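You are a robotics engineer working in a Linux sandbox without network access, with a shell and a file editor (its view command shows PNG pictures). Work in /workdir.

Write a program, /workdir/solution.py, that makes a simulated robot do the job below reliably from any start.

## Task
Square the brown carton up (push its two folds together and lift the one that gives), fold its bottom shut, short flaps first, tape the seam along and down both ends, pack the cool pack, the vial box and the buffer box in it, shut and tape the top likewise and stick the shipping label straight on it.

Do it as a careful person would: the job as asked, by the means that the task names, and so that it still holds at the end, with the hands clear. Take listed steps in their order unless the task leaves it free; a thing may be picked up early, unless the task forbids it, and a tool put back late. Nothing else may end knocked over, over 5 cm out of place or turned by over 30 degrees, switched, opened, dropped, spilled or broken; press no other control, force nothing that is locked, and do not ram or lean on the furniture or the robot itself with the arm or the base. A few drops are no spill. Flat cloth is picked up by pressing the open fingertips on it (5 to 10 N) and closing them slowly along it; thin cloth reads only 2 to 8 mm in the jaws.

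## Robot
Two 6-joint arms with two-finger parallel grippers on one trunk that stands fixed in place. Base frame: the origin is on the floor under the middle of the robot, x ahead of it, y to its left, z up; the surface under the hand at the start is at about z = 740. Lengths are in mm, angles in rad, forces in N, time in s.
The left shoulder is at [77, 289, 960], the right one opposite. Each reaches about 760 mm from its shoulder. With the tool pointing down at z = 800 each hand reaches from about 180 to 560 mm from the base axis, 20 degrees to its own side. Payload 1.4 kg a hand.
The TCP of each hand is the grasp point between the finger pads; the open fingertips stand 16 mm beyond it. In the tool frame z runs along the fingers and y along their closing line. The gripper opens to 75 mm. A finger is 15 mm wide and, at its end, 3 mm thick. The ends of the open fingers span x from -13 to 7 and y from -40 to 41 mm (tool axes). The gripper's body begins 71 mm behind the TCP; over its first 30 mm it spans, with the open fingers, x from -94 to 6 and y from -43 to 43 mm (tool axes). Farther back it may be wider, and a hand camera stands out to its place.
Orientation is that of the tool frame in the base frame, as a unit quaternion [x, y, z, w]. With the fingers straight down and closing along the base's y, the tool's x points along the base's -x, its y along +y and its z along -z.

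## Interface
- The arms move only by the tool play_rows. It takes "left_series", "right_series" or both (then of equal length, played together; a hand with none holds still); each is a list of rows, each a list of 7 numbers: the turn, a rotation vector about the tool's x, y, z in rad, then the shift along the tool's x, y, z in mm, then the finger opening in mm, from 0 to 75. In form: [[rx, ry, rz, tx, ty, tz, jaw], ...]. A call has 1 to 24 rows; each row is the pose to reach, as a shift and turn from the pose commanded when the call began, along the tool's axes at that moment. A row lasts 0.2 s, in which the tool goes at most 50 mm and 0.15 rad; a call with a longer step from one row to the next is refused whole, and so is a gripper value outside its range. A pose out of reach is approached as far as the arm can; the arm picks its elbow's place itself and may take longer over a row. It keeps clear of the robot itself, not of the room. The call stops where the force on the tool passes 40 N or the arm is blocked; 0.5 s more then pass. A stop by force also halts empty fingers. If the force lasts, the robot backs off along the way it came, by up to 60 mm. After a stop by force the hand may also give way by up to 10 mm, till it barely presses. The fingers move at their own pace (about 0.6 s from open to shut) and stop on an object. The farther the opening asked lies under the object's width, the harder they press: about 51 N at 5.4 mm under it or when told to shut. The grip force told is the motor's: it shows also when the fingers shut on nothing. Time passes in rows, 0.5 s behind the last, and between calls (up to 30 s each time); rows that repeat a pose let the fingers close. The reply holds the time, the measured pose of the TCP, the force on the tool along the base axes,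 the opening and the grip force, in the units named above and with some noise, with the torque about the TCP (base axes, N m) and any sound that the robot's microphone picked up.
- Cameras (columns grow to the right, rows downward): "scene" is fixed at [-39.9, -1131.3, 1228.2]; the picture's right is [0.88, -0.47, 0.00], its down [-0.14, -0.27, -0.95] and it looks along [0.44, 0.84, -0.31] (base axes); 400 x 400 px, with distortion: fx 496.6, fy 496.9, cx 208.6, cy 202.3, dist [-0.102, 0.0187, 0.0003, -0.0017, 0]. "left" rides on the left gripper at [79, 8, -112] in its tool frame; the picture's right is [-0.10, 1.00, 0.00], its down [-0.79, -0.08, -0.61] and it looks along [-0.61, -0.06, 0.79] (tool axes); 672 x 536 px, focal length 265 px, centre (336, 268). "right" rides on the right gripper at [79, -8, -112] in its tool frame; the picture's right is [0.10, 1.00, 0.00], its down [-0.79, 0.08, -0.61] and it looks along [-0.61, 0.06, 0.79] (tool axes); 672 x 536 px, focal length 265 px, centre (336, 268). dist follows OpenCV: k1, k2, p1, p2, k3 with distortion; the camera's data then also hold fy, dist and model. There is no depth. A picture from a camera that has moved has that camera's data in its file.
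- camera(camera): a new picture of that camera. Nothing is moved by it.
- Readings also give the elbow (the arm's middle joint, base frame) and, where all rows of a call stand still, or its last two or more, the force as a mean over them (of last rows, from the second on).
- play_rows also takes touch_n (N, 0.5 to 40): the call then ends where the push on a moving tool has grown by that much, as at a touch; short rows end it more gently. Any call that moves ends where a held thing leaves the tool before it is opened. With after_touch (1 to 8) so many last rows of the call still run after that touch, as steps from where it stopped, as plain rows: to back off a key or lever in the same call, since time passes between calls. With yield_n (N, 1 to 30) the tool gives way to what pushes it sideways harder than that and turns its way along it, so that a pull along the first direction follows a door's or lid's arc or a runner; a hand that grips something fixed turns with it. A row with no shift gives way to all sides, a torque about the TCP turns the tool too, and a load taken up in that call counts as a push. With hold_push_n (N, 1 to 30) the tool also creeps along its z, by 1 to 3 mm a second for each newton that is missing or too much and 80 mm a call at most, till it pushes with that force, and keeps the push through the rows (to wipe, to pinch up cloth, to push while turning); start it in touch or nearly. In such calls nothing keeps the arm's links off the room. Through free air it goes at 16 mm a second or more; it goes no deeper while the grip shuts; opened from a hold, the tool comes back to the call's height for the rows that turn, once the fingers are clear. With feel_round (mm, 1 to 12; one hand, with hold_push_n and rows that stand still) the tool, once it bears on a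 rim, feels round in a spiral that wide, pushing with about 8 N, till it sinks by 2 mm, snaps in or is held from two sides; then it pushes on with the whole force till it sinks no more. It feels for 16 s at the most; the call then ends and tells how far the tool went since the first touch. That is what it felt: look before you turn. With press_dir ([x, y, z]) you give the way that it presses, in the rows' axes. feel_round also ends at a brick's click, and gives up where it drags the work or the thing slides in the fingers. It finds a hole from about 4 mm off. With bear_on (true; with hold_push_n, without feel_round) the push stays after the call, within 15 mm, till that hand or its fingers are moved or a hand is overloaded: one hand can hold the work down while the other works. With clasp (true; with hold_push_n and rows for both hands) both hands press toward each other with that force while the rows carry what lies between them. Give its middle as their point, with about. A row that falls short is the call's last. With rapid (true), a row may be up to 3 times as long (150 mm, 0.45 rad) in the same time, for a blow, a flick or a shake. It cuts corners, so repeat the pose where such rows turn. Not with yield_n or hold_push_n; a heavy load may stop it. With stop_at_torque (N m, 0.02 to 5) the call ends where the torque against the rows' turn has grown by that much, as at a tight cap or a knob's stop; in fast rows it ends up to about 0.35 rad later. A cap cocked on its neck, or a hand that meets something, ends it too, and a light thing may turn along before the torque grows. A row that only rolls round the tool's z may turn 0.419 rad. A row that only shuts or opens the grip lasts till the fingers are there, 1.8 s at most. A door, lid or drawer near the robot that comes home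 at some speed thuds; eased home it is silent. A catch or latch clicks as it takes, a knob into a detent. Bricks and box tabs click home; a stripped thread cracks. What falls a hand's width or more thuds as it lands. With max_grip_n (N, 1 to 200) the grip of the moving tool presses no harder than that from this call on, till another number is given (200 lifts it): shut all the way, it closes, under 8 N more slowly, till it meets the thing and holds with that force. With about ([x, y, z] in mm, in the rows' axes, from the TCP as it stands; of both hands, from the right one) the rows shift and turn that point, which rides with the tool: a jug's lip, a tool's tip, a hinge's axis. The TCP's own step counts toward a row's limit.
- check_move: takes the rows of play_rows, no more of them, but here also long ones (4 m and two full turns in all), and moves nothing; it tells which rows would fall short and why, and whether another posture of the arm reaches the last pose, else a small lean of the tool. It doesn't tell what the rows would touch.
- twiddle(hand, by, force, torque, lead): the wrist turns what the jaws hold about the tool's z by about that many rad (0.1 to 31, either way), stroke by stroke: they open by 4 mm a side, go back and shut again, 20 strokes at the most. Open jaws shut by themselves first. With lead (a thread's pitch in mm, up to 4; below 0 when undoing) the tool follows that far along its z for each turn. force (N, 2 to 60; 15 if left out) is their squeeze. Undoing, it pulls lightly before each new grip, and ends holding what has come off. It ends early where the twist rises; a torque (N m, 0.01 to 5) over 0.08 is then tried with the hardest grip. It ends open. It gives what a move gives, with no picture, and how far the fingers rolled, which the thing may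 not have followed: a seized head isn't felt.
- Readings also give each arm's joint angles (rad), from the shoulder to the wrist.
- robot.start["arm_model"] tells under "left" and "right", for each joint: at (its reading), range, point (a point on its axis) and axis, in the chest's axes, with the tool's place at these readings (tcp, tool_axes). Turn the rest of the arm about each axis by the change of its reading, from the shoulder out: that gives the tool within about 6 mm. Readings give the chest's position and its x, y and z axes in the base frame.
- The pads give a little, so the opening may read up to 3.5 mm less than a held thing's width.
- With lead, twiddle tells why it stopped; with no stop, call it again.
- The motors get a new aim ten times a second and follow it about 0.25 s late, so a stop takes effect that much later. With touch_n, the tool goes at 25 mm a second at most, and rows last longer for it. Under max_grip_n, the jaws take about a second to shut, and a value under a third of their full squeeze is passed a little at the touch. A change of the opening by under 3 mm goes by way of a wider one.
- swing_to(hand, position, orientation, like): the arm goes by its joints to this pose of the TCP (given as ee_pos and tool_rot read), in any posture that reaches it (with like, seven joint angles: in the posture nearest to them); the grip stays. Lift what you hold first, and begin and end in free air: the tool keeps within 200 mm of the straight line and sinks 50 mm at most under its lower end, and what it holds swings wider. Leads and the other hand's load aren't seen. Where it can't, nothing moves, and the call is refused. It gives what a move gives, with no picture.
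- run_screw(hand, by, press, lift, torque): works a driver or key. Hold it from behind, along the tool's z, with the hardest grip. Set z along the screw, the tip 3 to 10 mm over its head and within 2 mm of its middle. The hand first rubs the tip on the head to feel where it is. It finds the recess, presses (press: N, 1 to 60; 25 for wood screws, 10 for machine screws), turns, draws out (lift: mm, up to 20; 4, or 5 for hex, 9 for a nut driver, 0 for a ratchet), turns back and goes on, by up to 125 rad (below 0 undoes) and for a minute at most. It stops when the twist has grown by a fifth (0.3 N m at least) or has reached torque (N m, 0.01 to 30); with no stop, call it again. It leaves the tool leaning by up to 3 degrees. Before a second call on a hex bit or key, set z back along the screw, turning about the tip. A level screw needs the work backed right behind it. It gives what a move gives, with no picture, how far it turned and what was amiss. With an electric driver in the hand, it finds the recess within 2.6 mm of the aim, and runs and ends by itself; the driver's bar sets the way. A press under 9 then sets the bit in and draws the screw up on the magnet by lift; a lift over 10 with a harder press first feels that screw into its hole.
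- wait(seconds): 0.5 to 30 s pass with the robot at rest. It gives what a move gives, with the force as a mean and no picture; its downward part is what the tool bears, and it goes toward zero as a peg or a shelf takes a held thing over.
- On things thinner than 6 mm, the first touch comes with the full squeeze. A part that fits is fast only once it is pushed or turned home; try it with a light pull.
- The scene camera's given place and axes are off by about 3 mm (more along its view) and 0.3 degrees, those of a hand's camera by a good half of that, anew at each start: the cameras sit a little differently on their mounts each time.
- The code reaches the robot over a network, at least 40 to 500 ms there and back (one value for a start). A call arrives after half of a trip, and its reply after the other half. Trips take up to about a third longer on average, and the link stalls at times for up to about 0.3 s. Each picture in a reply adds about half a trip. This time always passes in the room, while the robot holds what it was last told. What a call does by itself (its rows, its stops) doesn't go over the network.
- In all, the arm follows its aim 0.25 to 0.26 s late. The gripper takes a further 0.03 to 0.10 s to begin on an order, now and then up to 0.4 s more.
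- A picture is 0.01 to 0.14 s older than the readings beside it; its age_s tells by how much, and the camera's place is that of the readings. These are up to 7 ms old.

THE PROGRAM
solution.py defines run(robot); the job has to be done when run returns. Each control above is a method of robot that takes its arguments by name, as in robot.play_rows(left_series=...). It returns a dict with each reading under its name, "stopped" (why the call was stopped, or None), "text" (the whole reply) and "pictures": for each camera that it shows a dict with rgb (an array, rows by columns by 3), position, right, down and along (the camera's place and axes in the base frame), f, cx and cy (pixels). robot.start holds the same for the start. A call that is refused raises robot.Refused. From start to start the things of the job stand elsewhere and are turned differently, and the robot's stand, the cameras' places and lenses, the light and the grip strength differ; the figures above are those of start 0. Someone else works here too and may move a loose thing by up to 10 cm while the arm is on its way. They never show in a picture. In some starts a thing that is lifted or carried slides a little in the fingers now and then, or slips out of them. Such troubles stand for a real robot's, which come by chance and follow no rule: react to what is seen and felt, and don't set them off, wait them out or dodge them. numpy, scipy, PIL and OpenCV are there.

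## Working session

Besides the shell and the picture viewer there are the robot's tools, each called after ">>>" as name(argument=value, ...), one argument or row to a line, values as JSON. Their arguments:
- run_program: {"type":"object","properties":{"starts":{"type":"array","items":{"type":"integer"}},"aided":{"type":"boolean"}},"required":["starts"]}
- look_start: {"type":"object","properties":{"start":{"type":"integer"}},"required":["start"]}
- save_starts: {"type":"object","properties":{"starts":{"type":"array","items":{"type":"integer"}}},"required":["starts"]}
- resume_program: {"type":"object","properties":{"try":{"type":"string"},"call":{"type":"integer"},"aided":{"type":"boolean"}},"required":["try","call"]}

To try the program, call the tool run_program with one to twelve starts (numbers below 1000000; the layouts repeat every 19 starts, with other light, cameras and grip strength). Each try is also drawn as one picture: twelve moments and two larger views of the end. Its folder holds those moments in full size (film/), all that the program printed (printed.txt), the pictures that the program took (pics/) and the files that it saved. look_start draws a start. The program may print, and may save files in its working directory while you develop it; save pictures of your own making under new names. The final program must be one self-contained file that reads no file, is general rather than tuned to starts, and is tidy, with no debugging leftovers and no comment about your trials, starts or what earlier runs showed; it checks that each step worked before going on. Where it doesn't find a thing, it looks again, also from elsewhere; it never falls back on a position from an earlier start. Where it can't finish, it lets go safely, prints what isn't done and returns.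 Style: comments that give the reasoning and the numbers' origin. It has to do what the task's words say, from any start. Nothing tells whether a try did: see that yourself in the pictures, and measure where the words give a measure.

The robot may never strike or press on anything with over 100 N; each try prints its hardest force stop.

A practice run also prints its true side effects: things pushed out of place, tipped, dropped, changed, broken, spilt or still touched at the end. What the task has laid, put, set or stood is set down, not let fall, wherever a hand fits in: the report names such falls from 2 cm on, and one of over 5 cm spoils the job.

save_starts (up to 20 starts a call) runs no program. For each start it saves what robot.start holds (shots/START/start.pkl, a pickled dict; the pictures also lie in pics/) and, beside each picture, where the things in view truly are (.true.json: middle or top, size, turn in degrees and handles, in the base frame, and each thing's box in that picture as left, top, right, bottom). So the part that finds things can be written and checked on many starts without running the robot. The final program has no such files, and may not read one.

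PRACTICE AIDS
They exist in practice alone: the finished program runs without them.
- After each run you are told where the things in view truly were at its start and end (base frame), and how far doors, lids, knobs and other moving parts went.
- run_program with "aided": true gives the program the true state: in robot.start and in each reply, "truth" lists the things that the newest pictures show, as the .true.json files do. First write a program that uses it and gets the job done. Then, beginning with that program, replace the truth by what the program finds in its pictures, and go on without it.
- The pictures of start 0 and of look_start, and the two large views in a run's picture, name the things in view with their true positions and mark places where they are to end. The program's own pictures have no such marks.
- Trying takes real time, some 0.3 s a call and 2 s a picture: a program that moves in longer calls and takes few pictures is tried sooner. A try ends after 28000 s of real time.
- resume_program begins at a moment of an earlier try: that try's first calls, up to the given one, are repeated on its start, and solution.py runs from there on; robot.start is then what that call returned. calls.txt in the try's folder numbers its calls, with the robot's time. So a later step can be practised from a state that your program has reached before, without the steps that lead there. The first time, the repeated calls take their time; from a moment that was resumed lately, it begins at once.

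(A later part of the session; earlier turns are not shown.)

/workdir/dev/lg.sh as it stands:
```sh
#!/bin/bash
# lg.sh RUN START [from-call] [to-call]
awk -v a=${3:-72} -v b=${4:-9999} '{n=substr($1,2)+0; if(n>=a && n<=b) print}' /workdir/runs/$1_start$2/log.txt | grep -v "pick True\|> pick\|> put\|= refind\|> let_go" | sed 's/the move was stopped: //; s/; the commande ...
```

```bash
cd /workdir; cat src/i_carton.py src/z_job.py
```

```text
# ------------------------------------------------------------- squaring up

def drag(body, goal):
    """Slides the flat carton's middle toward a goal under a fingertip of each hand, turning it
    by 50 degrees at most."""
    start = body.things['carton'].middle
    end = start.toward(goal, min(1, rad(50) / (start.gap(goal)[1] + 1e-9)))
    across = start.R.T @ rz(-wrap(end.yaw - start.yaw) / 2) @ Y * 105
    count = int(max(start.gap(end) / vec(10, 0.05))) + 2
    ways = {}
    for arm in body.both:
        places = [start.toward(end, t) @ (across * arm.side) + 8 * Z for t in np.linspace(0, 1, count)]
        farthest = max(places, key=lambda place: np.linalg.norm(place - arm_base(arm.hand)))
        turn = arm.eased(Pose(farthest + 40 * Z, leaning(12 * arm.side, 5)), 0.25).R
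        ways[arm] = [pointing(Pose(), place, turn) for place in places]
    slide(body, 'carton', ways, 5, 2.5, 0)
    body.things['carton'] = Flat(end @ Pose((0, SHORT, 0)))


# Squaring is told for the carton's frame F and the angle (degrees) of its end walls to the
# table. One hand is a stop at the lower fold; the other raises the opposite fold toward it.
# `side` is the stop's side.
FINGER_EDGE = vec(-28, 0, -2)   # a point on the fingers' slanted back edges
WALL_PEAK = 142                 # the walls go no farther than 135 degrees, and spring back from there to about 90


def stop_pose(F, side, lean=45.0, shift=(0, 0, 0)):
    return pointing(F, (vec(3, 116, -1) + shift) * (1, side, 1), leaning(side * lean))


def poke_pose(F, place):
    """Near the robot the wrist leans ahead, so that the camera stays off the robot's body."""
    return pointing(F, place, leaning(6, np.interp(F.p[0], (290, 350), (-4, 8))))


def fold_place(angle, stop=LEFT_FOLD):
    """Where the upper fold is, with the lower one at y = stop."""
    return vec(3, stop - 2 * LONG - 2 * SHORT * np.cos(rad(angle)), BOARD + 2 * SHORT * np.sin(rad(angle)))


def fold_force(angle):
    """What turns the creases, aimed ever more downward so that the carton needs no stop at last."""
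    return vec(0, np.interp(angle, (25, 35, 50, 70, 90, 105, 120, 150), (13, 11, 8, 6, 4, 2.5, 1.5, 0)),
               -np.interp(angle, (10, 25, 50, 70, 90, 105, 120, 150), (2, 3, 4, 5, 7, 9, 9, 7)))


def raise_pose(F, side, angle, off=0.0, stop=LEFT_FOLD):
    place = (fold_place(angle, stop) + (-3, -3 - off, 2)) * (1, side, 1)
    return pointing(F, place, outward(-side, np.interp(angle, (30, 105, 150), (20, -8, -12))), FINGER_EDGE)


def set_stop(body, F, side):
    """Presses the stopping hand's fingertips on the table beside the fold; returns where the fold will lie."""
    arm = body.left if side > 0 else body.right
    body.move({arm: [stop_pose(F, side)]}, 4)
    body.press({arm: (TIP, [(stop_pose(F, side), -force * Z) for force in (0, 6, 12)])})
    return side * (F.inv() @ arm.pose @ TIP)[1] - 5


def against_stop(body, F, side, point, rows, leans=45.0):
    """Plays rows (pose, force in F) of the pushing hand while the stop takes up the push."""
    stop, pusher = body.both[::int(side)]
    body.press({pusher: (point, [(pose, F.R @ force) for pose, force in rows]),
                stop: (TIP, [(stop_pose(F, side, lean), F.R @ (0, -0.7 * force[1], -12))
                             for (_, force), lean in zip(rows, np.broadcast_to(leans, len(rows)))])})


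def push_folds_together(body, F):
    """Squeezes the flat carton between its folds and lifts the right one till it gives.
    Returns where the left fold lies."""
    left, right = body.both
    travel(body, {left: stop_pose(F, 1, shift=(0, 4, 60)), right: poke_pose(F, (3, -280, 60))}, 0)
    confirm(body, 'carton', left, right)
    body.move({left: [stop_pose(F, 1, shift=(0, 4, 13))], right: [poke_pose(F, (3, -280, 12))]}, 15)
    body.settle(left, right)
    body.move({right: [poke_pose(F, (3, -272, 1))]}, 4)
    stop = set_stop(body, F, 1)

    def push(rows):
        """Rows of the right fingertips' place and force; returns their span to the left ones."""
        against_stop(body, F, 1, TIP, [(poke_pose(F, place), force) for place, force in rows])
        return np.linalg.norm(left.pose @ TIP - right.pose @ TIP)

    def squeeze(lifts, forces):
        """The right fold, lifted by so many degrees about the left one, is pushed toward that."""
        spans = [rx(-rad(lift)) @ (0, -376, 0) for lift in lifts]
        return push([(span + (3, stop, 1), -unit(span) * force) for span, force in zip(spans, forces)])

    def bend(angles, shares):
        return push([(fold_place(angle, stop) + (0, -6, -4), fold_force(angle) * share) for angle, share in zip(angles, shares)])

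    flat = squeeze([0] * 4, (0, 3, 6, 9))
    squeeze(np.linspace(0, 8, 8), [10] * 8)
    squeeze([8] * 3, (13, 16, 16))
    for force in range(19, 35, 3):
        # The span shrinks by 4 to 8 mm while the carton is flat, and by 10 to 14 mm once it gives.
        if squeeze(8 + vec(1.5, 3, 1.5, 0, -1.5, 0), [force] * 6) < flat - 9:
            # A first bend that stays, so that the fingers' back edges get hold of the fold.
            stop = (F.inv() @ left.pose @ TIP)[1] - 5
            if bend(np.linspace(25, 46, 7), np.ones(7)) < flat - 16:
                break
            squeeze((14, 12, 10, 8), [13] * 4)
    else:
        raise Failed('the folds do not give')
    bend(np.linspace(43, 12, 8), np.linspace(0.6, 0, 8))
    body.move({right: [poke_pose(F, fold_place(12, stop) + (0, -25, 10))]})
    return stop


def raise_walls(body, F, side, stop, start):
    """Pushes the upper fold from its present angle far beyond square, holds it there while the
    creases take a set, and lets it spring back."""
    still, pusher = body.both[::int(side)]

    def rows(angles, shares=1.0):
        return [(raise_pose(F, side, angle, 0, stop), fold_force(angle) * (1, side, 1) * share)
                for angle, share in zip(angles, np.broadcast_to(shares, len(angles)))]

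    body.move({pusher: [raise_pose(F, side, start, 22, stop) + 15 * Z]}, jaws={pusher: 50})
    body.move({pusher: [raise_pose(F, side, start, off, stop) for off in (22, 6)]}, 8)
    against_stop(body, F, side, FINGER_EDGE, rows([start] * 4, (0.2, 0.4, 0.6, 0.7)))
    angles = np.linspace(start + 2, 108, int((108 - start) / 3) + 1)
    against_stop(body, F, side, FINGER_EDGE, rows(angles), np.interp(angles, (70, 100), (45, 50)))
    # From here on the wall leans over the stop, so that has to go.
    body.move({still: [stop_pose(F, side, lean, shift) for lean, shift in
                       ((50, (0, 25, 8)), (50, (0, 80, 50)), (30, (0, 130, 140)))]}, 20)
    back = np.linspace(WALL_PEAK, 84, 18)
    for part, seconds in ((rows(np.linspace(110, WALL_PEAK, 14)), 5), (rows(back, np.interp(back, (95, WALL_PEAK), (0, 0.7))), 0.5)):
        body.press({pusher: (FINGER_EDGE, [(pose, F.R @ force) for pose, force in part])})
        body.wait(seconds)
    body.move({pusher: [pusher.meant + F.R @ (0, -side * out, up) for out, up in ((20, 20), (60, 70))]})


def bend_again(body, box):
    """Pushes the lying carton's walls over against the way that they lean."""
    side = -np.sign(box.x[4])
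    F, start = box.frame @ Pose((0, -SHORT * np.sin(box.x[4]), 0)), 87 - deg(abs(box.x[4]))
    still, pusher = body.both[::int(side)]
    travel(body, {still: stop_pose(F, side, shift=(0, 20, 50)), pusher: raise_pose(F, side, start, 30) + 40 * Z}, 0)
    confirm(body, 'carton', still, pusher)
    body.move({still: [stop_pose(F, side, shift=(0, 6, 13))]}, 15)
    body.settle(still, pusher)
    raise_walls(body, F, side, set_stop(body, F, side), start)


# --------------------------------------------------------- tipping and turning

NEXT_STANCE = {'lying': 'stilts', 'stilts': 'lying shut', 'lying shut': 'upright'}
# Where the end walls are clasped, from their middles, so that the hands' roots stay off the table.
CLASP_SHIFT = {'lying': vec(0, 0, 22), 'stilts': vec(-20, 0, 0), 'lying shut': vec(-18, 0, 22)}


def clasp_pose(arm, box, goal, share, gap=0.0, lift=0.0, swing=-56.0):
    """Both open fingertips on an end wall, a share of the way from box to goal. The wrist leans
    32 degrees off the wall's normal: at first toward `swing` degrees ahead of the vertical."""
    angle = share * np.pi / 2 * (goal.stance != box.stance)
    between = box.frame.toward(goal.frame, share)
    height = (box.middle.p[2] - TABLE) * np.cos(angle) + (goal.middle.p[2] - TABLE) * np.sin(angle) + lift
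    wrist = ry(angle + rad(swing)) @ (0, arm.side * np.cos(rad(32)), np.sin(rad(32)))
    place = ry(angle) @ CLASP_SHIFT[box.stance] + (0, arm.side * (LONG + BOARD + gap), height)
    return pointing(between, place, axes(-wrist, -arm.side * Y), vec(-9, 0, 16))


def clasp_swing(arm, box, goal):
    """The joints' least room and the swing that gives the most: a quarter turn takes nearly the
    whole range of the wrist's pitch."""
    def room(swing):
        return min(arm.room(clasp_pose(arm, box, goal, *stage, swing))
                   for stage in ((0, 22, 0), (0, 0, 0), (0, 0, 22), (0.5, 0, 22), (1, 0, 22), (1, 22, 0)))
    return max((room(swing), swing) for swing in (range(-66, -43, 2) if goal.stance != box.stance else range(-40, 21, 5)))


def clasp(body, goal):
    """Lifts the carton between both hands and sets it down as the goal: in the same stance, or
    turned a quarter with its near side up."""
    box = body.things['carton']
    swings = {arm: clasp_swing(arm, box, goal)[1] for arm in body.both}

    def at(arm, share, gap, lift=0):
        return clasp_pose(arm, box, goal, share, gap, lift, swings[arm])

    def squeeze(rows):
        body.press({arm: (TIP, [(at(arm, share, gap, lift), box.frame.toward(goal.frame, share).R @ (0, -arm.side * force, 0))
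                                for share, gap, lift, force in rows]) for arm in body.both})

    travel(body, {arm: at(arm, 0, 30, 90) for arm in body.both}, OPEN)
    confirm(body, 'carton', *body.both)
    body.move({arm: [at(arm, 0, 22), at(arm, 0, 12)] for arm in body.both}, 22)
    body.settle(*body.both)
    squeeze([(0, gap, 0, force) for gap, force in ((6, 0), (2, 0), (0, 2), (0, 4), (0, 6), (0, 7), (0, 7))])
    body.things['carton'] = goal
    squeeze([(0, 0, lift, 7) for lift in (8, 16, 22)] + [(share, 0, 22, 7) for share in np.linspace(0.04, 1, 21)])
    squeeze([(1, 0, lift, 7) for lift in (15, 9, 4, 0, -3, -3)]
            + [(1, gap, 0, force) for gap, force in ((0, 4), (0, 1), (5, 0), (15, 0), (22, 0))])
    body.move({arm: [Pose(at(arm, 1, 45, 60).p, at(arm, 0.75, 45).R)] for arm in body.both})


def steer_pose(arm, lid, point, normal, off=0.0, up=0.0):
    """The shut fingers reaching 24 mm below a wall's upper edge and touching that at a point of
    the lid; the right hand takes the opposite point."""
    normal = lid.R @ normal * arm.side
    point = lid @ (point * arm.side) + normal * off + up * Z
    turn = arm.eased(Pose(point, leaning(25 * arm.side)), 0.25).R
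    ends, roots = np.stack([finger_corners(0, side).reshape(2, 4, 3) for side in (-1, 1)], axis=1).reshape(2, 8, 3) @ turn.T
    level = ends[:, 2].min() + 24
    rim = ends + (roots - ends) * ((level - ends[:, 2]) / (roots - ends)[:, 2])[:, None]
    place = point - rim.mean(axis=0)
    return Pose(place - normal * ((place + np.vstack([ends, rim]) - point) @ normal).min(), turn)


def steer(body, place, turn, point, normal):
    """Turns the carton and slides it to a place, squeezed with 4.5 N between two fingertips."""
    box = body.things['carton']
    end = box.moved(Pose(place, rz(box.frame.yaw + turn)))

    def squeeze(rows):
        lids = [box.lid.toward(end.lid, t) for t, _, _ in rows]
        body.press({arm: (TIP, [(steer_pose(arm, lid, point, normal, off), -force * arm.side * unit(lid.R @ (unit(point) + normal)))
                                for lid, (_, off, force) in zip(lids, rows)]) for arm in body.both})

    travel(body, {arm: steer_pose(arm, box.lid, point, normal, 25, 60) for arm in body.both}, 0)
    confirm(body, 'carton', *body.both)
    body.move({arm: [steer_pose(arm, box.lid, point, normal, *way) for way in ((18, 30), (15, 0))] for arm in body.both}, 15)
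    body.settle(*body.both, within=2, tries=2)
    count = int(max(box.frame.gap(end.frame) / vec(8, 0.075))) + 6
    body.things['carton'] = end
    squeeze([(0, off, force) for off, force in ((8, 0), (3, 0), (0, 1), (0, 3), (0, 4.5))]
            + [(t, 0, 4.5) for t in np.r_[np.linspace(0, 1, count), 1, 1]])
    squeeze([(1, off, force) for off, force in ((0, 2), (2, 0), (8, 0), (15, 0))])
    body.move({arm: [steer_pose(arm, end.lid, point, normal, 25, 60)] for arm in body.both}, 20)


LONG_WALLS, END_WALLS = (vec(SHORT + BOARD, 38, 0), X), (vec(-25, LONG + BOARD, 0), Y)


# ------------------------------------------------------------------- folding

def hinge_frame(box):
    return box.middle + SHORT_HINGE * Z


def fold_short_flaps(body, peak):
    """Bends both short flaps in to a peak angle (degrees), with the fingertips 52 mm from the
    creases. Held there for 20 s, they keep about 0.6 of that angle; without the wait only half."""
    B, point = hinge_frame(body.things['carton']), vec(4, 0, 15)

    def at(arm, angle, off=0.0):
        place = rx(arm.side * rad(angle)) @ (0, arm.side * (BOARD + off), 52) + (0, arm.side * LONG, 0)
        return pointing(B, place, outward(arm.side, np.interp(angle, (100, 150), (32, 22))), point)

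    def bend(angles, share):
        body.press({arm: (point, [(at(arm, angle), B.R @ rx(arm.side * rad(min(angle, 110))) @ (-arm.side * Y)
                                   * share * np.interp(angle, (0, 45), (0.5, 3))) for angle in angles]) for arm in body.both})

    clear = {arm: arm.eased(at(arm, 0, 35) + 20 * Z) for arm in body.both}
    travel(body, clear, 30)
    confirm(body, 'carton', *body.both)
    body.move({arm: [at(arm, 0, 15)] for arm in body.both}, 15)
    body.settle(*body.both)
    bend(np.linspace(0, 70, 16), 1)
    bend(np.linspace(70, peak, int((peak - 70) / 5) + 2), 1)
    body.wait(20)
    bend(np.linspace(peak, peak / 2, 12), 0)
    body.things['carton'].x[5:7] = rad(0.6 * peak)
    body.move({arm: [pose] for arm, pose in clear.items()})


def bar_axes(azimuth, slope, roll):
    """The shut fingers' slanted back edge as a bar that points this way (degrees)."""
    return rz(rad(azimuth)) @ ry(rad(slope)) @ rx(rad(roll)) @ ry(-rad(45)) @ axes(-Z, X)


# The points of the fingers that bear on the long flaps' edges, and on the short flaps.
FLAP_POINT, BAR_POINT = {'left': vec(-37, 0, -11), 'right': vec(6, 10, -16)}, vec(-50, 0, -24)


def flap_pose(arm, B, angle, off=0.0):
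    """The left hand on the near long flap's edge, or the right one on the far flap's. At last
    the left one's fingers lie across the seam."""
    if arm.hand == 'left':
        along, turn = 68, bar_axes(np.interp(angle, (65, 88), (-128, -135)), np.interp(angle, (45, 72, 88), (17, 12, 4)),
                                   np.interp(angle, (50, 80), (35, 28)))
    else:
        along, turn = -10, ry(-rad(np.interp(angle, (45, 72), (39, 43)))) @ rx(rad(40)) @ axes(-Z, -Y)
    edge = ry(-rad(angle)) @ (2, 0, FLAP) + (SHORT + 0.3 * off, along, LONG_HINGE - SHORT_HINGE + off)
    return pointing(B, edge * (-arm.side, 1, 1), turn, FLAP_POINT[arm.hand])


def flap_force(arm, B, angle):
    """Mostly downward, so that the table's friction holds the carton."""
    right = arm.hand == 'right'
    return B.R @ (arm.side * np.interp(angle, (0, 12, 30, 50, 75), (2, 4.5 + right, 3 + right, 2, 0)), 0,
                  -np.interp(angle, (0, 30, 50, 75, 90), (8, 8, 6, 6, 5 if right else 16)) - right)


def bar_pose(B, up, along=0.0):
    """The right hand's fingers lying along the seam, over both short flaps."""
    return pointing(B, (2, 8 + along, up), rz(rad(22)) @ rx(rad(45)) @ axes(-Z, Y), BAR_POINT)


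def fold_long_flaps(body, hold_short):
    """Shuts both long flaps and leaves the left hand lying on them. With hold_short the right hand
    first keeps the short flaps down till the near long flap is over them."""
    B, (left, right) = hinge_frame(body.things['carton']), body.both
    extra = {arm: np.zeros(3) for arm in body.both}

    def touch(*arms):
        body.press({arm: (FLAP_POINT[arm.hand], [(flap_pose(arm, B, 0, off), flap_force(arm, B, 0) * share * (share, 1, 1))
                                                 for off, share in ((8, 0), (3, 0.1), (0, 0.4), (0, 0.7), (0, 1))]) for arm in arms})

    def bend(angles, *arms):
        body.follow({arm: (FLAP_POINT[arm.hand], [(flap_pose(arm, B, angle), flap_force(arm, B, angle)) for angle in angles])
                     for arm in arms}, extra)

    def beside(arm):
        return arm.eased(flap_pose(arm, B, 0, 30) + (0, 100 * arm.side, 15))

    def above(arm):
        return [arm.eased(flap_pose(arm, B, 0, 28)), flap_pose(arm, B, 0, 14)]

    if hold_short:
        travel(body, {left: beside(left), right: right.eased(bar_pose(B, 85, -170))}, 0)
        confirm(body, 'carton', left, right)
        body.move({left: above(left), right: [right.eased(bar_pose(B, 75, -30)), bar_pose(B, 45)]}, 20)
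        body.settle(left, right)
        body.press({right: (BAR_POINT, [(bar_pose(B, up), -np.interp(up, (-18, 25), (9, 0)) * Z) for up in np.linspace(40, -18, 10)])})
        touch(left)
        bend(np.linspace(2, 44, 13), left)
        body.move({right: [bar_pose(B, 0), bar_pose(B, 12, -5), bar_pose(B, 16, -110),
                           right.eased(bar_pose(B, 30, -190)), right.eased(bar_pose(B, 85, -200))]}, 15)
        travel(body, {right: beside(right)})
        body.move({right: above(right)}, 20)
        body.settle(right)
        touch(right)
        bend(np.linspace(2, 44, 10), right)
    else:
        travel(body, {arm: beside(arm) for arm in body.both}, 0)
        confirm(body, 'carton', left, right)
        body.move({arm: above(arm) for arm in body.both}, 20)
        body.settle(left, right)
        touch(left, right)
        bend(np.r_[np.linspace(2, 20, 6), np.linspace(24, 44, 6)], left, right)
    bend(np.linspace(48, 76, 9), left, right)
    angles = np.r_[np.linspace(78, 90, 6), 90, 90]
    body.press({left: (FLAP_POINT['left'], [(flap_pose(left, B, angle), flap_force(left, B, angle)) for angle in angles]),
                right: (FLAP_POINT['right'], [(flap_pose(right, B, min(angle, 82)), -4 * Z) for angle in angles])})
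    body.press({right: (TIP, [(flap_pose(right, B, 82, off), -force * Z) for off, force in ((0, 2), (5, 0), (15, 0), (30, 0))])})
    body.things['carton'].x[5:] = SHUT
    body.move({right: [right.eased(right.meant + (0, -160, 40))]})
    box, _ = measure(body, body.things['carton'])
    if box.x[7:].min() < rad(55):
        raise Failed('a long flap has slipped from under the hand')


# ------------------------------------------------------------------- the job

def survey(body, plan, again):
    """Looks the table over with both hands, learns the arms' errors from that, and finds the things."""
    body.things = dict(UNSEEN)
    rest(body, body.left)
    views = []
    for arm in (body.right, body.left):
        for pose in survey_poses(body, arm):
            travel(body, {arm: pose}, OPEN)
            views.append(snap_view(body, arm))
        rest(body, arm)
    pairs = match_spots(views)
    if calibrate(body, views, pairs) < 0.2:
        raise Failed('the pictures do not agree')
    for arm in body.both:
        balance(arm, views)
    found = {name: find(name, views) for name in ('carton', Gun.name, 'label', *ITEMS)}
    calibrate(body, views, pairs, [thing for name, thing in found.items() if thing and name not in ITEMS], (3, 2, 1.5, 1, 1, 1))
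    for name, thing in found.items():
        if thing is None:
            found[name] = search(body, name, vec(430, 0, TABLE), body.both)
        elif name in ITEMS:
            fit(thing, nearest(views, thing.frame.p, 5), (5, 4, 3))
    ground = Ground(views, found.values())
    body.things = dict(found, leaflet=find_leaflet(views, pairs) or UNSEEN['leaflet'])
    return Plan(body, ground)


def square_up(body, plan, again):
    if isinstance(body.things['carton'], Flat):
        if again:
            review(body)
            if isinstance(body.things[Gun.name], FallenGun):
                recover_gun(body, plan)
        make_room(body, plan)
        F = body.things['carton'].frame
        stop = push_folds_together(body, F)
        body.things['carton'] = Box(F, 'lying')
        raise_walls(body, F, 1, stop, 15)
    # A small skew goes when the carton is clasped and its flaps are shut; a greater one is bent out.
    for _ in range(3):
        box = body.things['carton']
        box, _ = measure(body, *[box.skewed(rad(skew)) for skew in (0, -25, 25, -55, -85)])
        if abs(box.x[4]) < rad(10):
            return
        if box.x[4] < -rad(78):
            body.things['carton'] = Flat(box.skewed(0).frame)
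            raise Failed('the carton has fallen flat again')
        bend_again(body, box)
    raise Failed('the carton does not stay square')


def tip_till(body, plan, stance):
    for _ in range(6):
        box = body.things['carton']
        if box.stance == stance:
            return
        goal = Box(plan.places[NEXT_STANCE[box.stance]], NEXT_STANCE[box.stance])
        if min(clasp_swing(arm, box, goal)[0] for arm in body.both) < 0.08:
            goal = box.moved(plan.places[box.stance])       # first to where the wrists can make the turn
        clasp(body, goal)
        measure(body, goal, box)
    raise Failed('the carton cannot be tipped')


def seal_bottom(body, plan, again):
    if again:
        measure(body, body.things['carton'])
        recover_gun(body, plan)
    tip_till(body, plan, 'stilts')
    station_gun(body, plan)
    seal(body, plan.places['stilts'].p, packed=False)


def turn_over(body, plan, again):
    measure(body, body.things['carton'])
    tip_till(body, plan, 'upright')


def pack_items(body, plan, again):
    for name in list(BERTHS)[len(plan.packed):]:
        measure(body, body.things['carton'])
        pack(body, plan, name, again)
        plan.packed.append(name)
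        again = False


def seal_top(body, plan, again):
    if again:
        recover_gun(body, plan)
    station_gun(body, plan)
    seal(body, plan.places['upright'].p, packed=True)


def label_carton(body, plan, again):
    frame = stuck_label(body)
    if frame is None:
        if not body.right.pinching:
            align(body, plan.places['upright'].p)
            peel(body)
        stick(body)
        frame = stuck_label(body)
    if frame:
        smooth(body, frame)
        frame = stuck_label(body)
    if frame is None or abs(wrap(frame.yaw - body.things['carton'].frame.yaw, np.pi / 2)) > rad(8):
        raise Failed('the label does not lie straight on the lid')


def return_gun(body, plan, again):
    if body.right.pinching:
        unpeel(body)
    if again:
        recover_gun(body, plan)
    for _ in range(3):
        gun = refind(body, Gun.name, look_round(body, body.things[Gun.name].frame.p, 300, [body.right]), [body.right])
        if max(gun.frame.gap(plan.home or gun.frame) / vec(20, rad(10))) < 1:
            return
        if body.right.room(gun.frame @ CARRY) < 0.05:
            station_gun(body, plan)
        take_gun(body, CARRY)
        put(body, body.right, plan.home, GUN_JAW)
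    raise Failed('the tape gun is not back in its place')


STEPS = [('squaring the carton up', square_up), ('shutting and taping its bottom', seal_bottom),
         ('turning it over', turn_over), ('packing the three items', pack_items),
         ('shutting and taping its top', seal_top), ('sticking the label on', label_carton)]


def attempt(body, step, plan):
    """Tries a step till it has failed three times, getting the hands clear in between. A thing
    that someone has moved counts less. Returns whether it worked, and its result."""
    troubles = 0
    while troubles < 3:
        try:
            return True, step(body, plan, troubles > 0)
        except (Failed, body.robot.Refused) as why:
            print('Trouble:', why)
            troubles += 0.4 if isinstance(why, Moved) else 1
        get_clear(body)
    return False, None


def get_clear(body):
    for _ in range(3):
        try:
            return let_go(body)
        except (Failed, body.robot.Refused) as why:
            print('Trouble in getting clear:', why)


def run(robot):
    body = Body(robot)
    left_over = [name for name, _ in STEPS]
    surveyed, plan = attempt(body, survey, None)
    if surveyed:
        for name, step in STEPS:
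            if not attempt(body, step, plan)[0]:
                break
            left_over.remove(name)
        if not attempt(body, return_gun, plan)[0]:
            left_over.append('putting the tape gun back')
    get_clear(body)
    print('Not done: ' + '; '.join(left_over) if left_over else 'The carton is packed, taped and labelled.')
```

```bash
cd /workdir; W=230 dev/lg.sh 078 7 420 660
```

```text
#421 t870 roller [ 0. -139.1 -49.2] > [ 0.2 -139.6 -50.3]
#422 t874 heard rip, rip
#424 t877 roller [ 6.9 -117.3 28.8] > [ 2.1 -119.3 23.6]
#426 t880 roller [ -5.5 -88.7 12.9] > [ -0.6 -87.9 20.5]
#428 t884 heard rip, rip
#431 t890 heard rip, rip
#433 t896 heard snap
#445 t920 = measure (from 441) stilts [382.2 1.8] 4.6° s0.89 sk -1.9 fl [90. 90. 90. 90.] | err [-2.8 1.3 0.4] -0.1° walls 87.9 b 90,90,90,90 t 0,0,0,0
#445 t920 = taped_halves True True
#445 t920 STEP turn_over
#448 t922 = measure (from 445) stilts [382.4 2. ] 4.6° s0.89 sk -1.9 fl [90. 90. 90. 90.] | err [-2.6 1.5 0.3] -0.0° walls 87.9 b 90,90,90,90 t 0,0,0,0
#448 t922 > clasp 
#452 t934 confirm carton s0.90 [1.7 0. ] s0.89 [1.7 0. ] || err [-2.6 1.5 0.3] -0.0
#473 t985 = measure (from 460) stilts [444.5 9.8] -0.0° s0.78 sk 2.1 fl [98. 97. 94. 96.] | err [-0. 1.3 74.6] -0.3° walls 87.9 b 90,90,90,90 t 0,0,0,-1
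#473 t985 > clasp 
#476 t992 confirm carton s0.74 [-0.8 -0.6] s0.74 [-0.8 -0.7] || err [-0. 1.3 74.6] -0.3
#490 t1024 = measure (from 483) lying shut [394.4 10.6] -1.0° s0.79 sk -2.4 fl [-4. -3. 9. 2.] | err [71.4 0.1 -0.1] -0.5° walls 87.9 b 89,89,90,90 t 0,1,0,0
#490 t1024 > clasp 
#493 t1031 confirm carton s0.80 [-0.9 0.6] s0.78 [-0.9 0.7] || err [71.4 0.1 -0.1] -0.5
#508 t1066 = measure (from 501) upright [371.2 21.2] 1.2° s0.85 sk -2.3 fl [-1. -0. -1. 2.] | err [ -0.3 2.2 -74.7] -0.1° walls 87.9 b 89,89,90,90 t 1,1,0,0
#508 t1066 STEP pack_items
#514 t1077 = measure (from 508) upright [371.8 21.3] 1.2° s0.77 sk -2.1 fl [-1. -2. -2. 2.] | err [ 0.3 2.3 -75.3] -0.1° walls 87.9 b 89,89,90,90 t 1,1,0,0
#514 t1077 > haul cool pack
#516 t1083 confirm cool pack s0.56 [-0.1 -2.8] s0.56 [-0. -2.8] || err [7. 2.5] 0.2°
#526 t1100 = haul True
#534 t1116 confirm cool pack s0.81 [-1. -1.3] s0.81 [-1.1 -1.4] || err [ 9.1 -1.6] -0.6°
#540 t1130 > lay_in left
#542 t1135 confirm carton s1.00 [-0.2 -0. ] s1.00 [-0.2 -0. ] || err [ 0.3 2.3 -75.3] -
#547 t1143 FAILED a hand does not get to its place settle:468 < _set:3006 < lay_in:2314 < pack:2606 < pack_items:2820
#564 t1182 = measure (from 558) upright [370.6 21.1] 1.1° s0.76 sk -2.2 fl [-1. -1. -0. 1.] | err [ -1.4 2.1 -75.7] -0.4° walls 87.9 b 89,89,90,90 t 1,1,1,-1
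#570 t1201 = seen_inside cool pack (from 564) False
#570 t1201 > search cool pack [549.1 402.4 738.9] 3
#574 t1211 = search [543.2 407.9] 155.3° s0.69 | err [5.2 0.9] -0.7°
#582 t1225 FAILED a hand does not get to its place settle:468 < _set:3006 < pick:1615 < pack:2604 < pack_items:2820
#589 t1241 = measure (from 583) upright [370.6 21.2] 1.2° s0.76 sk -2.2 fl [-1. -1. -0. 0.] | err [ -1.4 2.2 -76. ] -0.4° walls 87.9 b 89,89,90,90 t 1,1,1,-1
#595 t1259 = seen_inside cool pack (from 589) False
#595 t1259 > search cool pack [546.2 405.7 739.6] 3
#599 t1269 = search [543.1 407.8] 155.3° s0.73 | err [5.1 0.8] -0.7°
#607 t1282 confirm cool pack s0.83 [4.7 0.9] s0.83 [4.8 1. ] || err [ 7.7 -1.1] -0.6°
#613 t1296 > lay_in left
#615 t1301 confirm carton s1.00 [-1. -0.] s1.00 [-1. -0.] || err [ -1.4 2.2 -76. ] -
#620 t1309 FAILED a hand does not get to its place settle:468 < _set:3006 < lay_in:2314 < pack:2606 < pack_items:2820
#632 t1338 STEP return_gun
#641 t1352 confirm tape gun s0.89 [-0.3 -1.9] s0.89 [-0.3 -1.9] || err [-5.7 -1. ] 0.8°
#659 t1382 end real 2097 cpu 126 rss 302
```

```bash
cd /workdir; cat src/g_looking.py; sed -n 1,170p src/d_shapes.py
```

```text
# ------------------------------------------------------------- looking again

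def vantage(body, arm, target, eye):
    """A free pose, well within reach, from which the camera sees the target from about there."""
    options = []
    for back in (0, 40, 90, 150):
        place = eye + back * unit(arm_base(arm.hand) + (220, 0, 130) - eye)
        for roll in rad(np.arange(-105, 106, 15)):
            pose = aimed(arm, place, target, roll)
            q = arm.joints(pose)
            if joint_room(q) > 0.15 and q[1] > -0.6:
                options.append((min(joint_room(q), 0.5) - 0.1 * abs(roll) - back / 200, pose, q))
    for _, pose, q in sorted(options, key=lambda option: -option[0]):
        if clearance(body, arm, q, OPEN, alone=not body.arms[OTHER[arm.hand]].busy) > 20:
            return pose
    return None


def look(body, sights):
    """Pictures by the hands' cameras ({arm: (target, eye)}), as far as the arms get there."""
    poses = {arm: vantage(body, arm, vec(*target), vec(*eye)) for arm, (target, eye) in sights.items()}
    poses = {arm: pose for arm, pose in poses.items() if pose}
    together = len(poses) == 2 and arms_gap({arm: arm.reach(pose) for arm, pose in poses.items()}) > 45
    views = []
    for group in [poses] if together else [{arm: pose} for arm, pose in poses.items()]:
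        travel(body, group, OPEN)
        views += [snap_view(body, arm) for arm in group]
    return views


def look_round(body, point, distance, arms):
    """Pictures of a point from two sides, by these arms or the nearer of them."""
    views = []
    arms = [arm for arm in arms if point[1] * arm.side > -130] or arms[:1]
    for turn in (0.5, -0.4)[:3 - len(arms)]:
        ways = {arm: rz(-turn * arm.side) @ unit((arm_base(arm.hand) - point) * (1, 1, 0)) for arm in arms}
        views += look(body, {arm: (point, point + distance * unit(0.55 * way + Z)) for arm, way in ways.items()})
    return views


def find(name, views, faces=1):
    finders = {'carton': find_flat, Gun.name: find_gun, 'label': find_label}
    return finders[name](views) if name in finders else find_item(name, views, faces)


def search(body, name, near, arms, faces=1):
    """Looks for a thing round a point, and then over the whole table."""
    places = [near] + [vec(430, y, TABLE) for y in sorted((-450, -150, 150, 380), key=lambda y: abs(y - near[1]))]
    for place in places:
        views = look_round(body, place, 330, arms)
        thing = find(name, views, faces) if views else None
        if thing:
            return thing
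    raise Failed(f'the {name} is not to be seen')


def refind(body, name, views, arms):
    """Measures a thing anew in these views. If it has been moved, these arms search for it."""
    old = body.things[name]
    thing = fit(old.moved(old.frame), views)
    if thing.support < thing.enough:
        thing = search(body, name, old.frame.p, arms, 3 if name in ITEMS else 1)
    body.things[name] = thing
    return thing


def stays(body, name, *arms):
    """A last look from where the hands wait: someone may have moved the thing since it was
    measured. Its outline has to be there still, and must not fit clearly better farther off."""
    thing, views = body.things[name], [snap_view(body, arm) for arm in arms]
    near, far = (fit(thing.moved(thing.frame), views, reaches) for reaches in ((8, 6, 4, 3), (24, 16, 10, 6, 4, 3)))
    if far.support > near.support + 0.12 or near.frame.gap(thing.frame)[0] > 12:
        near = far
    return near.support > 0.8 * thing.enough and near.frame.gap(thing.frame)[0] < 12


def confirm(body, name, *arms):
    if not stays(body, name, *arms):
        raise Moved(f'the {name} is not where it was')


SHUT = (np.pi / 2,) * 4


def view_box(body, arms, second=False):
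    """Pictures of the whole carton from above its ends, or else from above its near corners."""
    box = body.things['carton']
    foot, height = box.frame.p, np.vstack(box.parts())[:, 2].max()
    x, y = (-190, 200) if second else (0, 270)
    return look(body, {arm: (foot + height / 4 * Z, foot + (x, y * arm.side, 280 + 0.42 * height)) for arm in arms})


def read_flaps(box, views):
    """Gives each upper flap the angle at which the carton's silhouette takes in the most
    cardboard and the least of anything else. One that shows nowhere keeps its angle."""
    gains = [np.where(view.hidden, 0, view.tone('card')[0] / np.float32(128) - 1)[::2, ::2] for view in views]

    def cover(view, solids):
        mask = np.zeros(gains[0].shape, np.uint8)
        for solid in solids:
            cv2.fillConvexPoly(mask, cv2.convexHull(np.int32(np.clip(view.project(solid), -9000, 9000) * 4)), 1, shift=3)
        return mask > 0

    for k in (2, 3, 0, 1):
        solids, angles = box.solids(), np.r_[box.x[5 + k], rad(np.arange(0, 91, 15))]
        left_over = [gain * ~cover(view, solids[:k + 1] + solids[k + 2:]) for view, gain in zip(views, gains)]
        flaps = [box.with_flaps(np.full(4, angle)).solids()[k + 1] for angle in angles]
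        scores = [sum(gain[cover(view, [flap])].sum() for view, gain in zip(views, left_over)) for flap in flaps]
        box.x[5 + k] = angles[np.argmax(scores - 40 * np.abs(angles - angles[0]))]


def fit_box(guess, views):
    """The outline is followed only where it is near, so the flaps are read from the areas."""
    box = fit(guess.moved(guess.frame), views)
    box.x[5:] = guess.x[5:]
    read_flaps(box, views)
    box.spread = np.r_[box.spread[:5], [0.04] * 4]
    return fit(box, views, (10, 6, 4, 3))


def search_box(body, guesses, views):
    """The carton in one of these stances: in the pictures at hand, or anywhere on the table."""
    arms = [arm for arm in body.both if not arm.busy]
    for y in (None, 200, -200):
        if y:
            views = views + look_round(body, vec(400, y, TABLE + 40), 400, arms)
        found = [box for box in (find_box(views, guess.stance, guess.x[5:]) for guess in guesses) if box]
        if found:
            return max(found, key=lambda box: box.support)
    raise Failed('the carton does not stand as it should')


def measure(body, *guesses):
    """Looks at the squared carton with the free hands and takes the guess that fits best. Where
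    none does, it searches and then looks again. Returns the carton and the pictures."""
    for _ in range(3):
        body.things['carton'], views = guesses[0], []
        for second in (False, True):
            views += view_box(body, [arm for arm in body.both if not arm.busy], second)
            box = max((fit_box(guess, views) for guess in guesses), key=lambda box: box.support)
            if box.support > 0.85 and len(views) > 1:
                break
        if box.support < Box.enough:
            guesses = [search_box(body, guesses, views)]
        elif box.frame.gap(guesses[0].frame)[0] > 70:
            guesses = [box]
        else:
            break
    else:
        raise Failed('the carton does not stand as it should')
    if abs(wrap(box.x[2])) > np.pi / 2 and not box.stance.startswith('lying'):
        box.x = box.x[[0, 1, 2, 3, 4, 6, 5, 8, 7]] + np.pi * np.eye(9)[2]     # the same, told from its other end
    box.x[2] = wrap(box.x[2])
    body.things['carton'] = box
    return box, views


# -------------------------------------------------------------------- shapes

class Shape:
    """Convex solids of one colour whose place follows from the parameters x: x, y, yaw, the
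    height over the nominal one, and any more that a kind of shape adds."""
    colour = 'card'
    enough = 0.6    # the share of its outline that has to be found
    blocks = None, []       # the bounds, and the parameters for which they were worked out

    def __init__(self, frame, *more):
        self.x = np.r_[frame.p[:2], frame.yaw, 0.0, more]
        self.spread = np.r_[30, 30, 0.3, 0.3, [0.3] * len(more)]
        self.support = 0.0      # the share of its outline that the last fit found in the pictures

    @property
    def frame(self):
        return Pose((*self.x[:2], TABLE + self.x[3]), rz(self.x[2]))

    def parts(self):
        raise NotImplementedError

    def solids(self):
        frame = self.frame
        return [frame @ part for part in self.parts()]

    def slopes(self):
        """The derivatives of the solids' corners by each parameter."""
        here, other, slopes = np.vstack(self.solids()), copy.copy(self), []
        for step in np.eye(len(self.x)) / 1000:
            other.x = self.x + step
            slopes.append(1000 * (np.vstack(other.solids()) - here))
        return np.array(slopes)

    def bounds(self):
        """The room that it takes up, as the arguments of Blocks in its own frame."""
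        points = np.vstack(self.parts())
        return [(points.min(axis=0), points.max(axis=0))]

    def gaps(self, balls):
        if not np.array_equal(self.x, self.blocks[0]):
            self.blocks = self.x.copy(), [Block(self.frame, *bound) for bound in self.bounds()]
        return np.min([block.gaps(balls) for block in self.blocks[1]], axis=0)

    def gap(self, balls):
        return self.gaps(balls).min()

    def balls(self):
        return np.vstack([Block(Pose(), *bound).balls() for bound in self.bounds()])

    def moved(self, frame):
        other = copy.copy(self)
        other.x = np.r_[frame.p[:2], frame.yaw, frame.p[2] - TABLE, self.x[4:]]
        return other


# The carton: 220 x 150 x 101 mm inside, of 3.5 mm board. Its long flaps hinge 50.7 mm from the
# middle plane and its short ones 47 mm, so that they lie under the long ones; all are 76 mm long.
LONG, SHORT, BOARD, FLAP = 110.0, 75.0, 3.5, 75.8
LONG_HINGE, SHORT_HINGE = 50.7, 47.0
LEFT_FOLD, RIGHT_FOLD = 111.5, -261.5


class Flat(Shape):
    """The flat carton. Its frame lies under the long wall that rests on the table, with y
    toward the fold at that wall's end."""

    @property
    def middle(self):
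        return self.frame @ Pose((0, -SHORT, 0))

    def parts(self):
        def panel(half, a, b):      # a, b: y and middle height of its two ends
            return np.array([(x, y, z + up) for x in (-half, half) for y, z in (a, b) for up in (-1.75, 1.75)])
        wall, long_end, short_end = LONG_HINGE, LONG_HINGE + FLAP, SHORT_HINGE + FLAP
        return [panel(wall, (LEFT_FOLD, 3.5), (-40, 10.6)), panel(wall, (-40, 10.6), (RIGHT_FOLD, 9)),
                panel(long_end, (107, 1.75), (-107, 1.75)), panel(long_end, (-43, 10.6), (-257, 10.6)),
                panel(short_end, (107, 5.3), (-37, 10.4)), panel(short_end, (-113, 1.9), (-257, 7))]


class Box(Shape):
    """The squared carton, with y along it. More parameters: its skew, and the angles of the
    upper left, right, near and far flaps (0 upright, pi / 2 shut). It stands on its open lower
    flaps ('stilts'), on a shut end ('upright'), or lies on a long wall with the upper end
    toward the robot ('lying') or, with the far end shut, likewise ('lying shut')."""
    enough = 0.7

    def __init__(self, frame, stance, flaps=(0, 0, 0, 0)):
        super().__init__(frame, 0.0, *flaps)
        self.stance = stance
        self.spread[4:] = 0.1, 0.15, 0.15, 0.15, 0.15

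    def with_flaps(self, flaps):
        box = self.moved(self.frame)
        box.x[5:] = flaps
        return box

    def skewed(self, skew):
        """The lying carton, leaning by this angle on the same lower wall."""
        box = self.moved(self.frame @ Pose((0, SHORT * (np.sin(skew) - np.sin(self.x[4])), 0)))
        box.x[4] = skew
        return box

    @property
    def middle(self):
        height = {'stilts': LONG_HINGE + FLAP, 'upright': LONG_HINGE + 1.5}.get(self.stance, SHORT * np.cos(self.x[4]) + BOARD)
        return self.frame + height * Z

    @property
    def lid(self):
        """The middle of the upper end, on the face of its shut flaps."""
        return self.middle + (LONG_HINGE + 3) * Z

    def parts(self):
        u, v = SHORT + BOARD, LONG + BOARD
        parts = [corners((-u, -v, -LONG_HINGE), (u, v, LONG_HINGE - 1))]
        ends = [(1, self.x[5:])] + [(-1, np.zeros(4))] * (self.stance in ('stilts', 'lying'))
        for up, angles in ends:
            for (out, reach, half, hinge), angle in zip(
                    ((Y, LONG, SHORT - 3, SHORT_HINGE), (-Y, LONG, SHORT - 3, SHORT_HINGE),
                     (-X, SHORT, LONG - 3, LONG_HINGE), (X, SHORT, LONG - 3, LONG_HINGE)), angles):
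                along, face = up * np.cos(angle) * Z - np.sin(angle) * out, np.cos(angle) * out + up * np.sin(angle) * Z
                basis = np.array([along, face, cross(out, Z)])
                parts.append(reach * out + up * hinge * Z + corners((0, 0, -half), (FLAP, BOARD, half)) @ basis)
        shear = np.array([[np.cos(self.x[4]), 0, 0], [np.sin(self.x[4]), 1, 0], [0, 0, 1]])
        turn = ry(-np.pi / 2) if self.stance.startswith('lying') else np.eye(3)
        return [part @ (turn @ shear).T + (self.middle.p - self.frame.p) for part in parts]


# Length, width and height as they lie at first; the colour of the outline and the one to search for.
ITEMS = {'cool pack': ((113, 55, 24), 'blue', 'blue'), 'vial box': ((105, 52, 40), 'white', 'purple'),
         'buffer box': ((85, 46, 36), 'yellow or dark', 'yellow')}


class Item(Shape):
    enough, weight, balance = 0.4, 1.0, np.zeros(3)

    def __init__(self, frame, name, size=None):
        super().__init__(frame)
        self.name, self.size, self.colour = name, vec(*(size or ITEMS[name][0])), ITEMS[name][1]
        self.width = self.size[1]

    def parts(self):
        return [corners(self.size * (-0.5, -0.5, 0), self.size * (0.5, 0.5, 1))]

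    def bounds(self):
        # The cool pack's cap stands out of one of its ends by 9 mm.
        size = self.size + 18 * (self.size == 113)
        return [(size * (-0.5, -0.5, 0), size * (0.5, 0.5, 1))]


def drum(centre, radius, low, high):
    turn = np.arange(20) * np.pi / 10
    return np.array([(centre[0] + radius * np.cos(a), centre[1] + radius * np.sin(a), z) for a in turn for z in (low, high)])


class Gun(Shape):
    """The red hub and handle of the tape gun as it lies on its side, with x from handle to roller."""
    colour = 'red'
    name, width = 'tape gun', 22.0
    HUB, ROLLER = vec(37, 8, 54), vec(143, -52, 29)
    weight, balance = 6.0, vec(15, -5, 25)      # N, from the arm's sag under it; and where that acts

    def parts(self):
        return [drum(self.HUB, 37, 53, 54), corners((-152, -27, 13), (-24, -9, 45))]

    def bounds(self):
        return [((37, 8, 0), (37, 8, 58), 55), ((-152, -28, 0), (-24, -7, 45)), ((-45, -25, 0), (0, 25, 5)),
                ((80, -45, 0), (115, 0, 54)), ((115, -64, 0), (155, -28, 54))]
```

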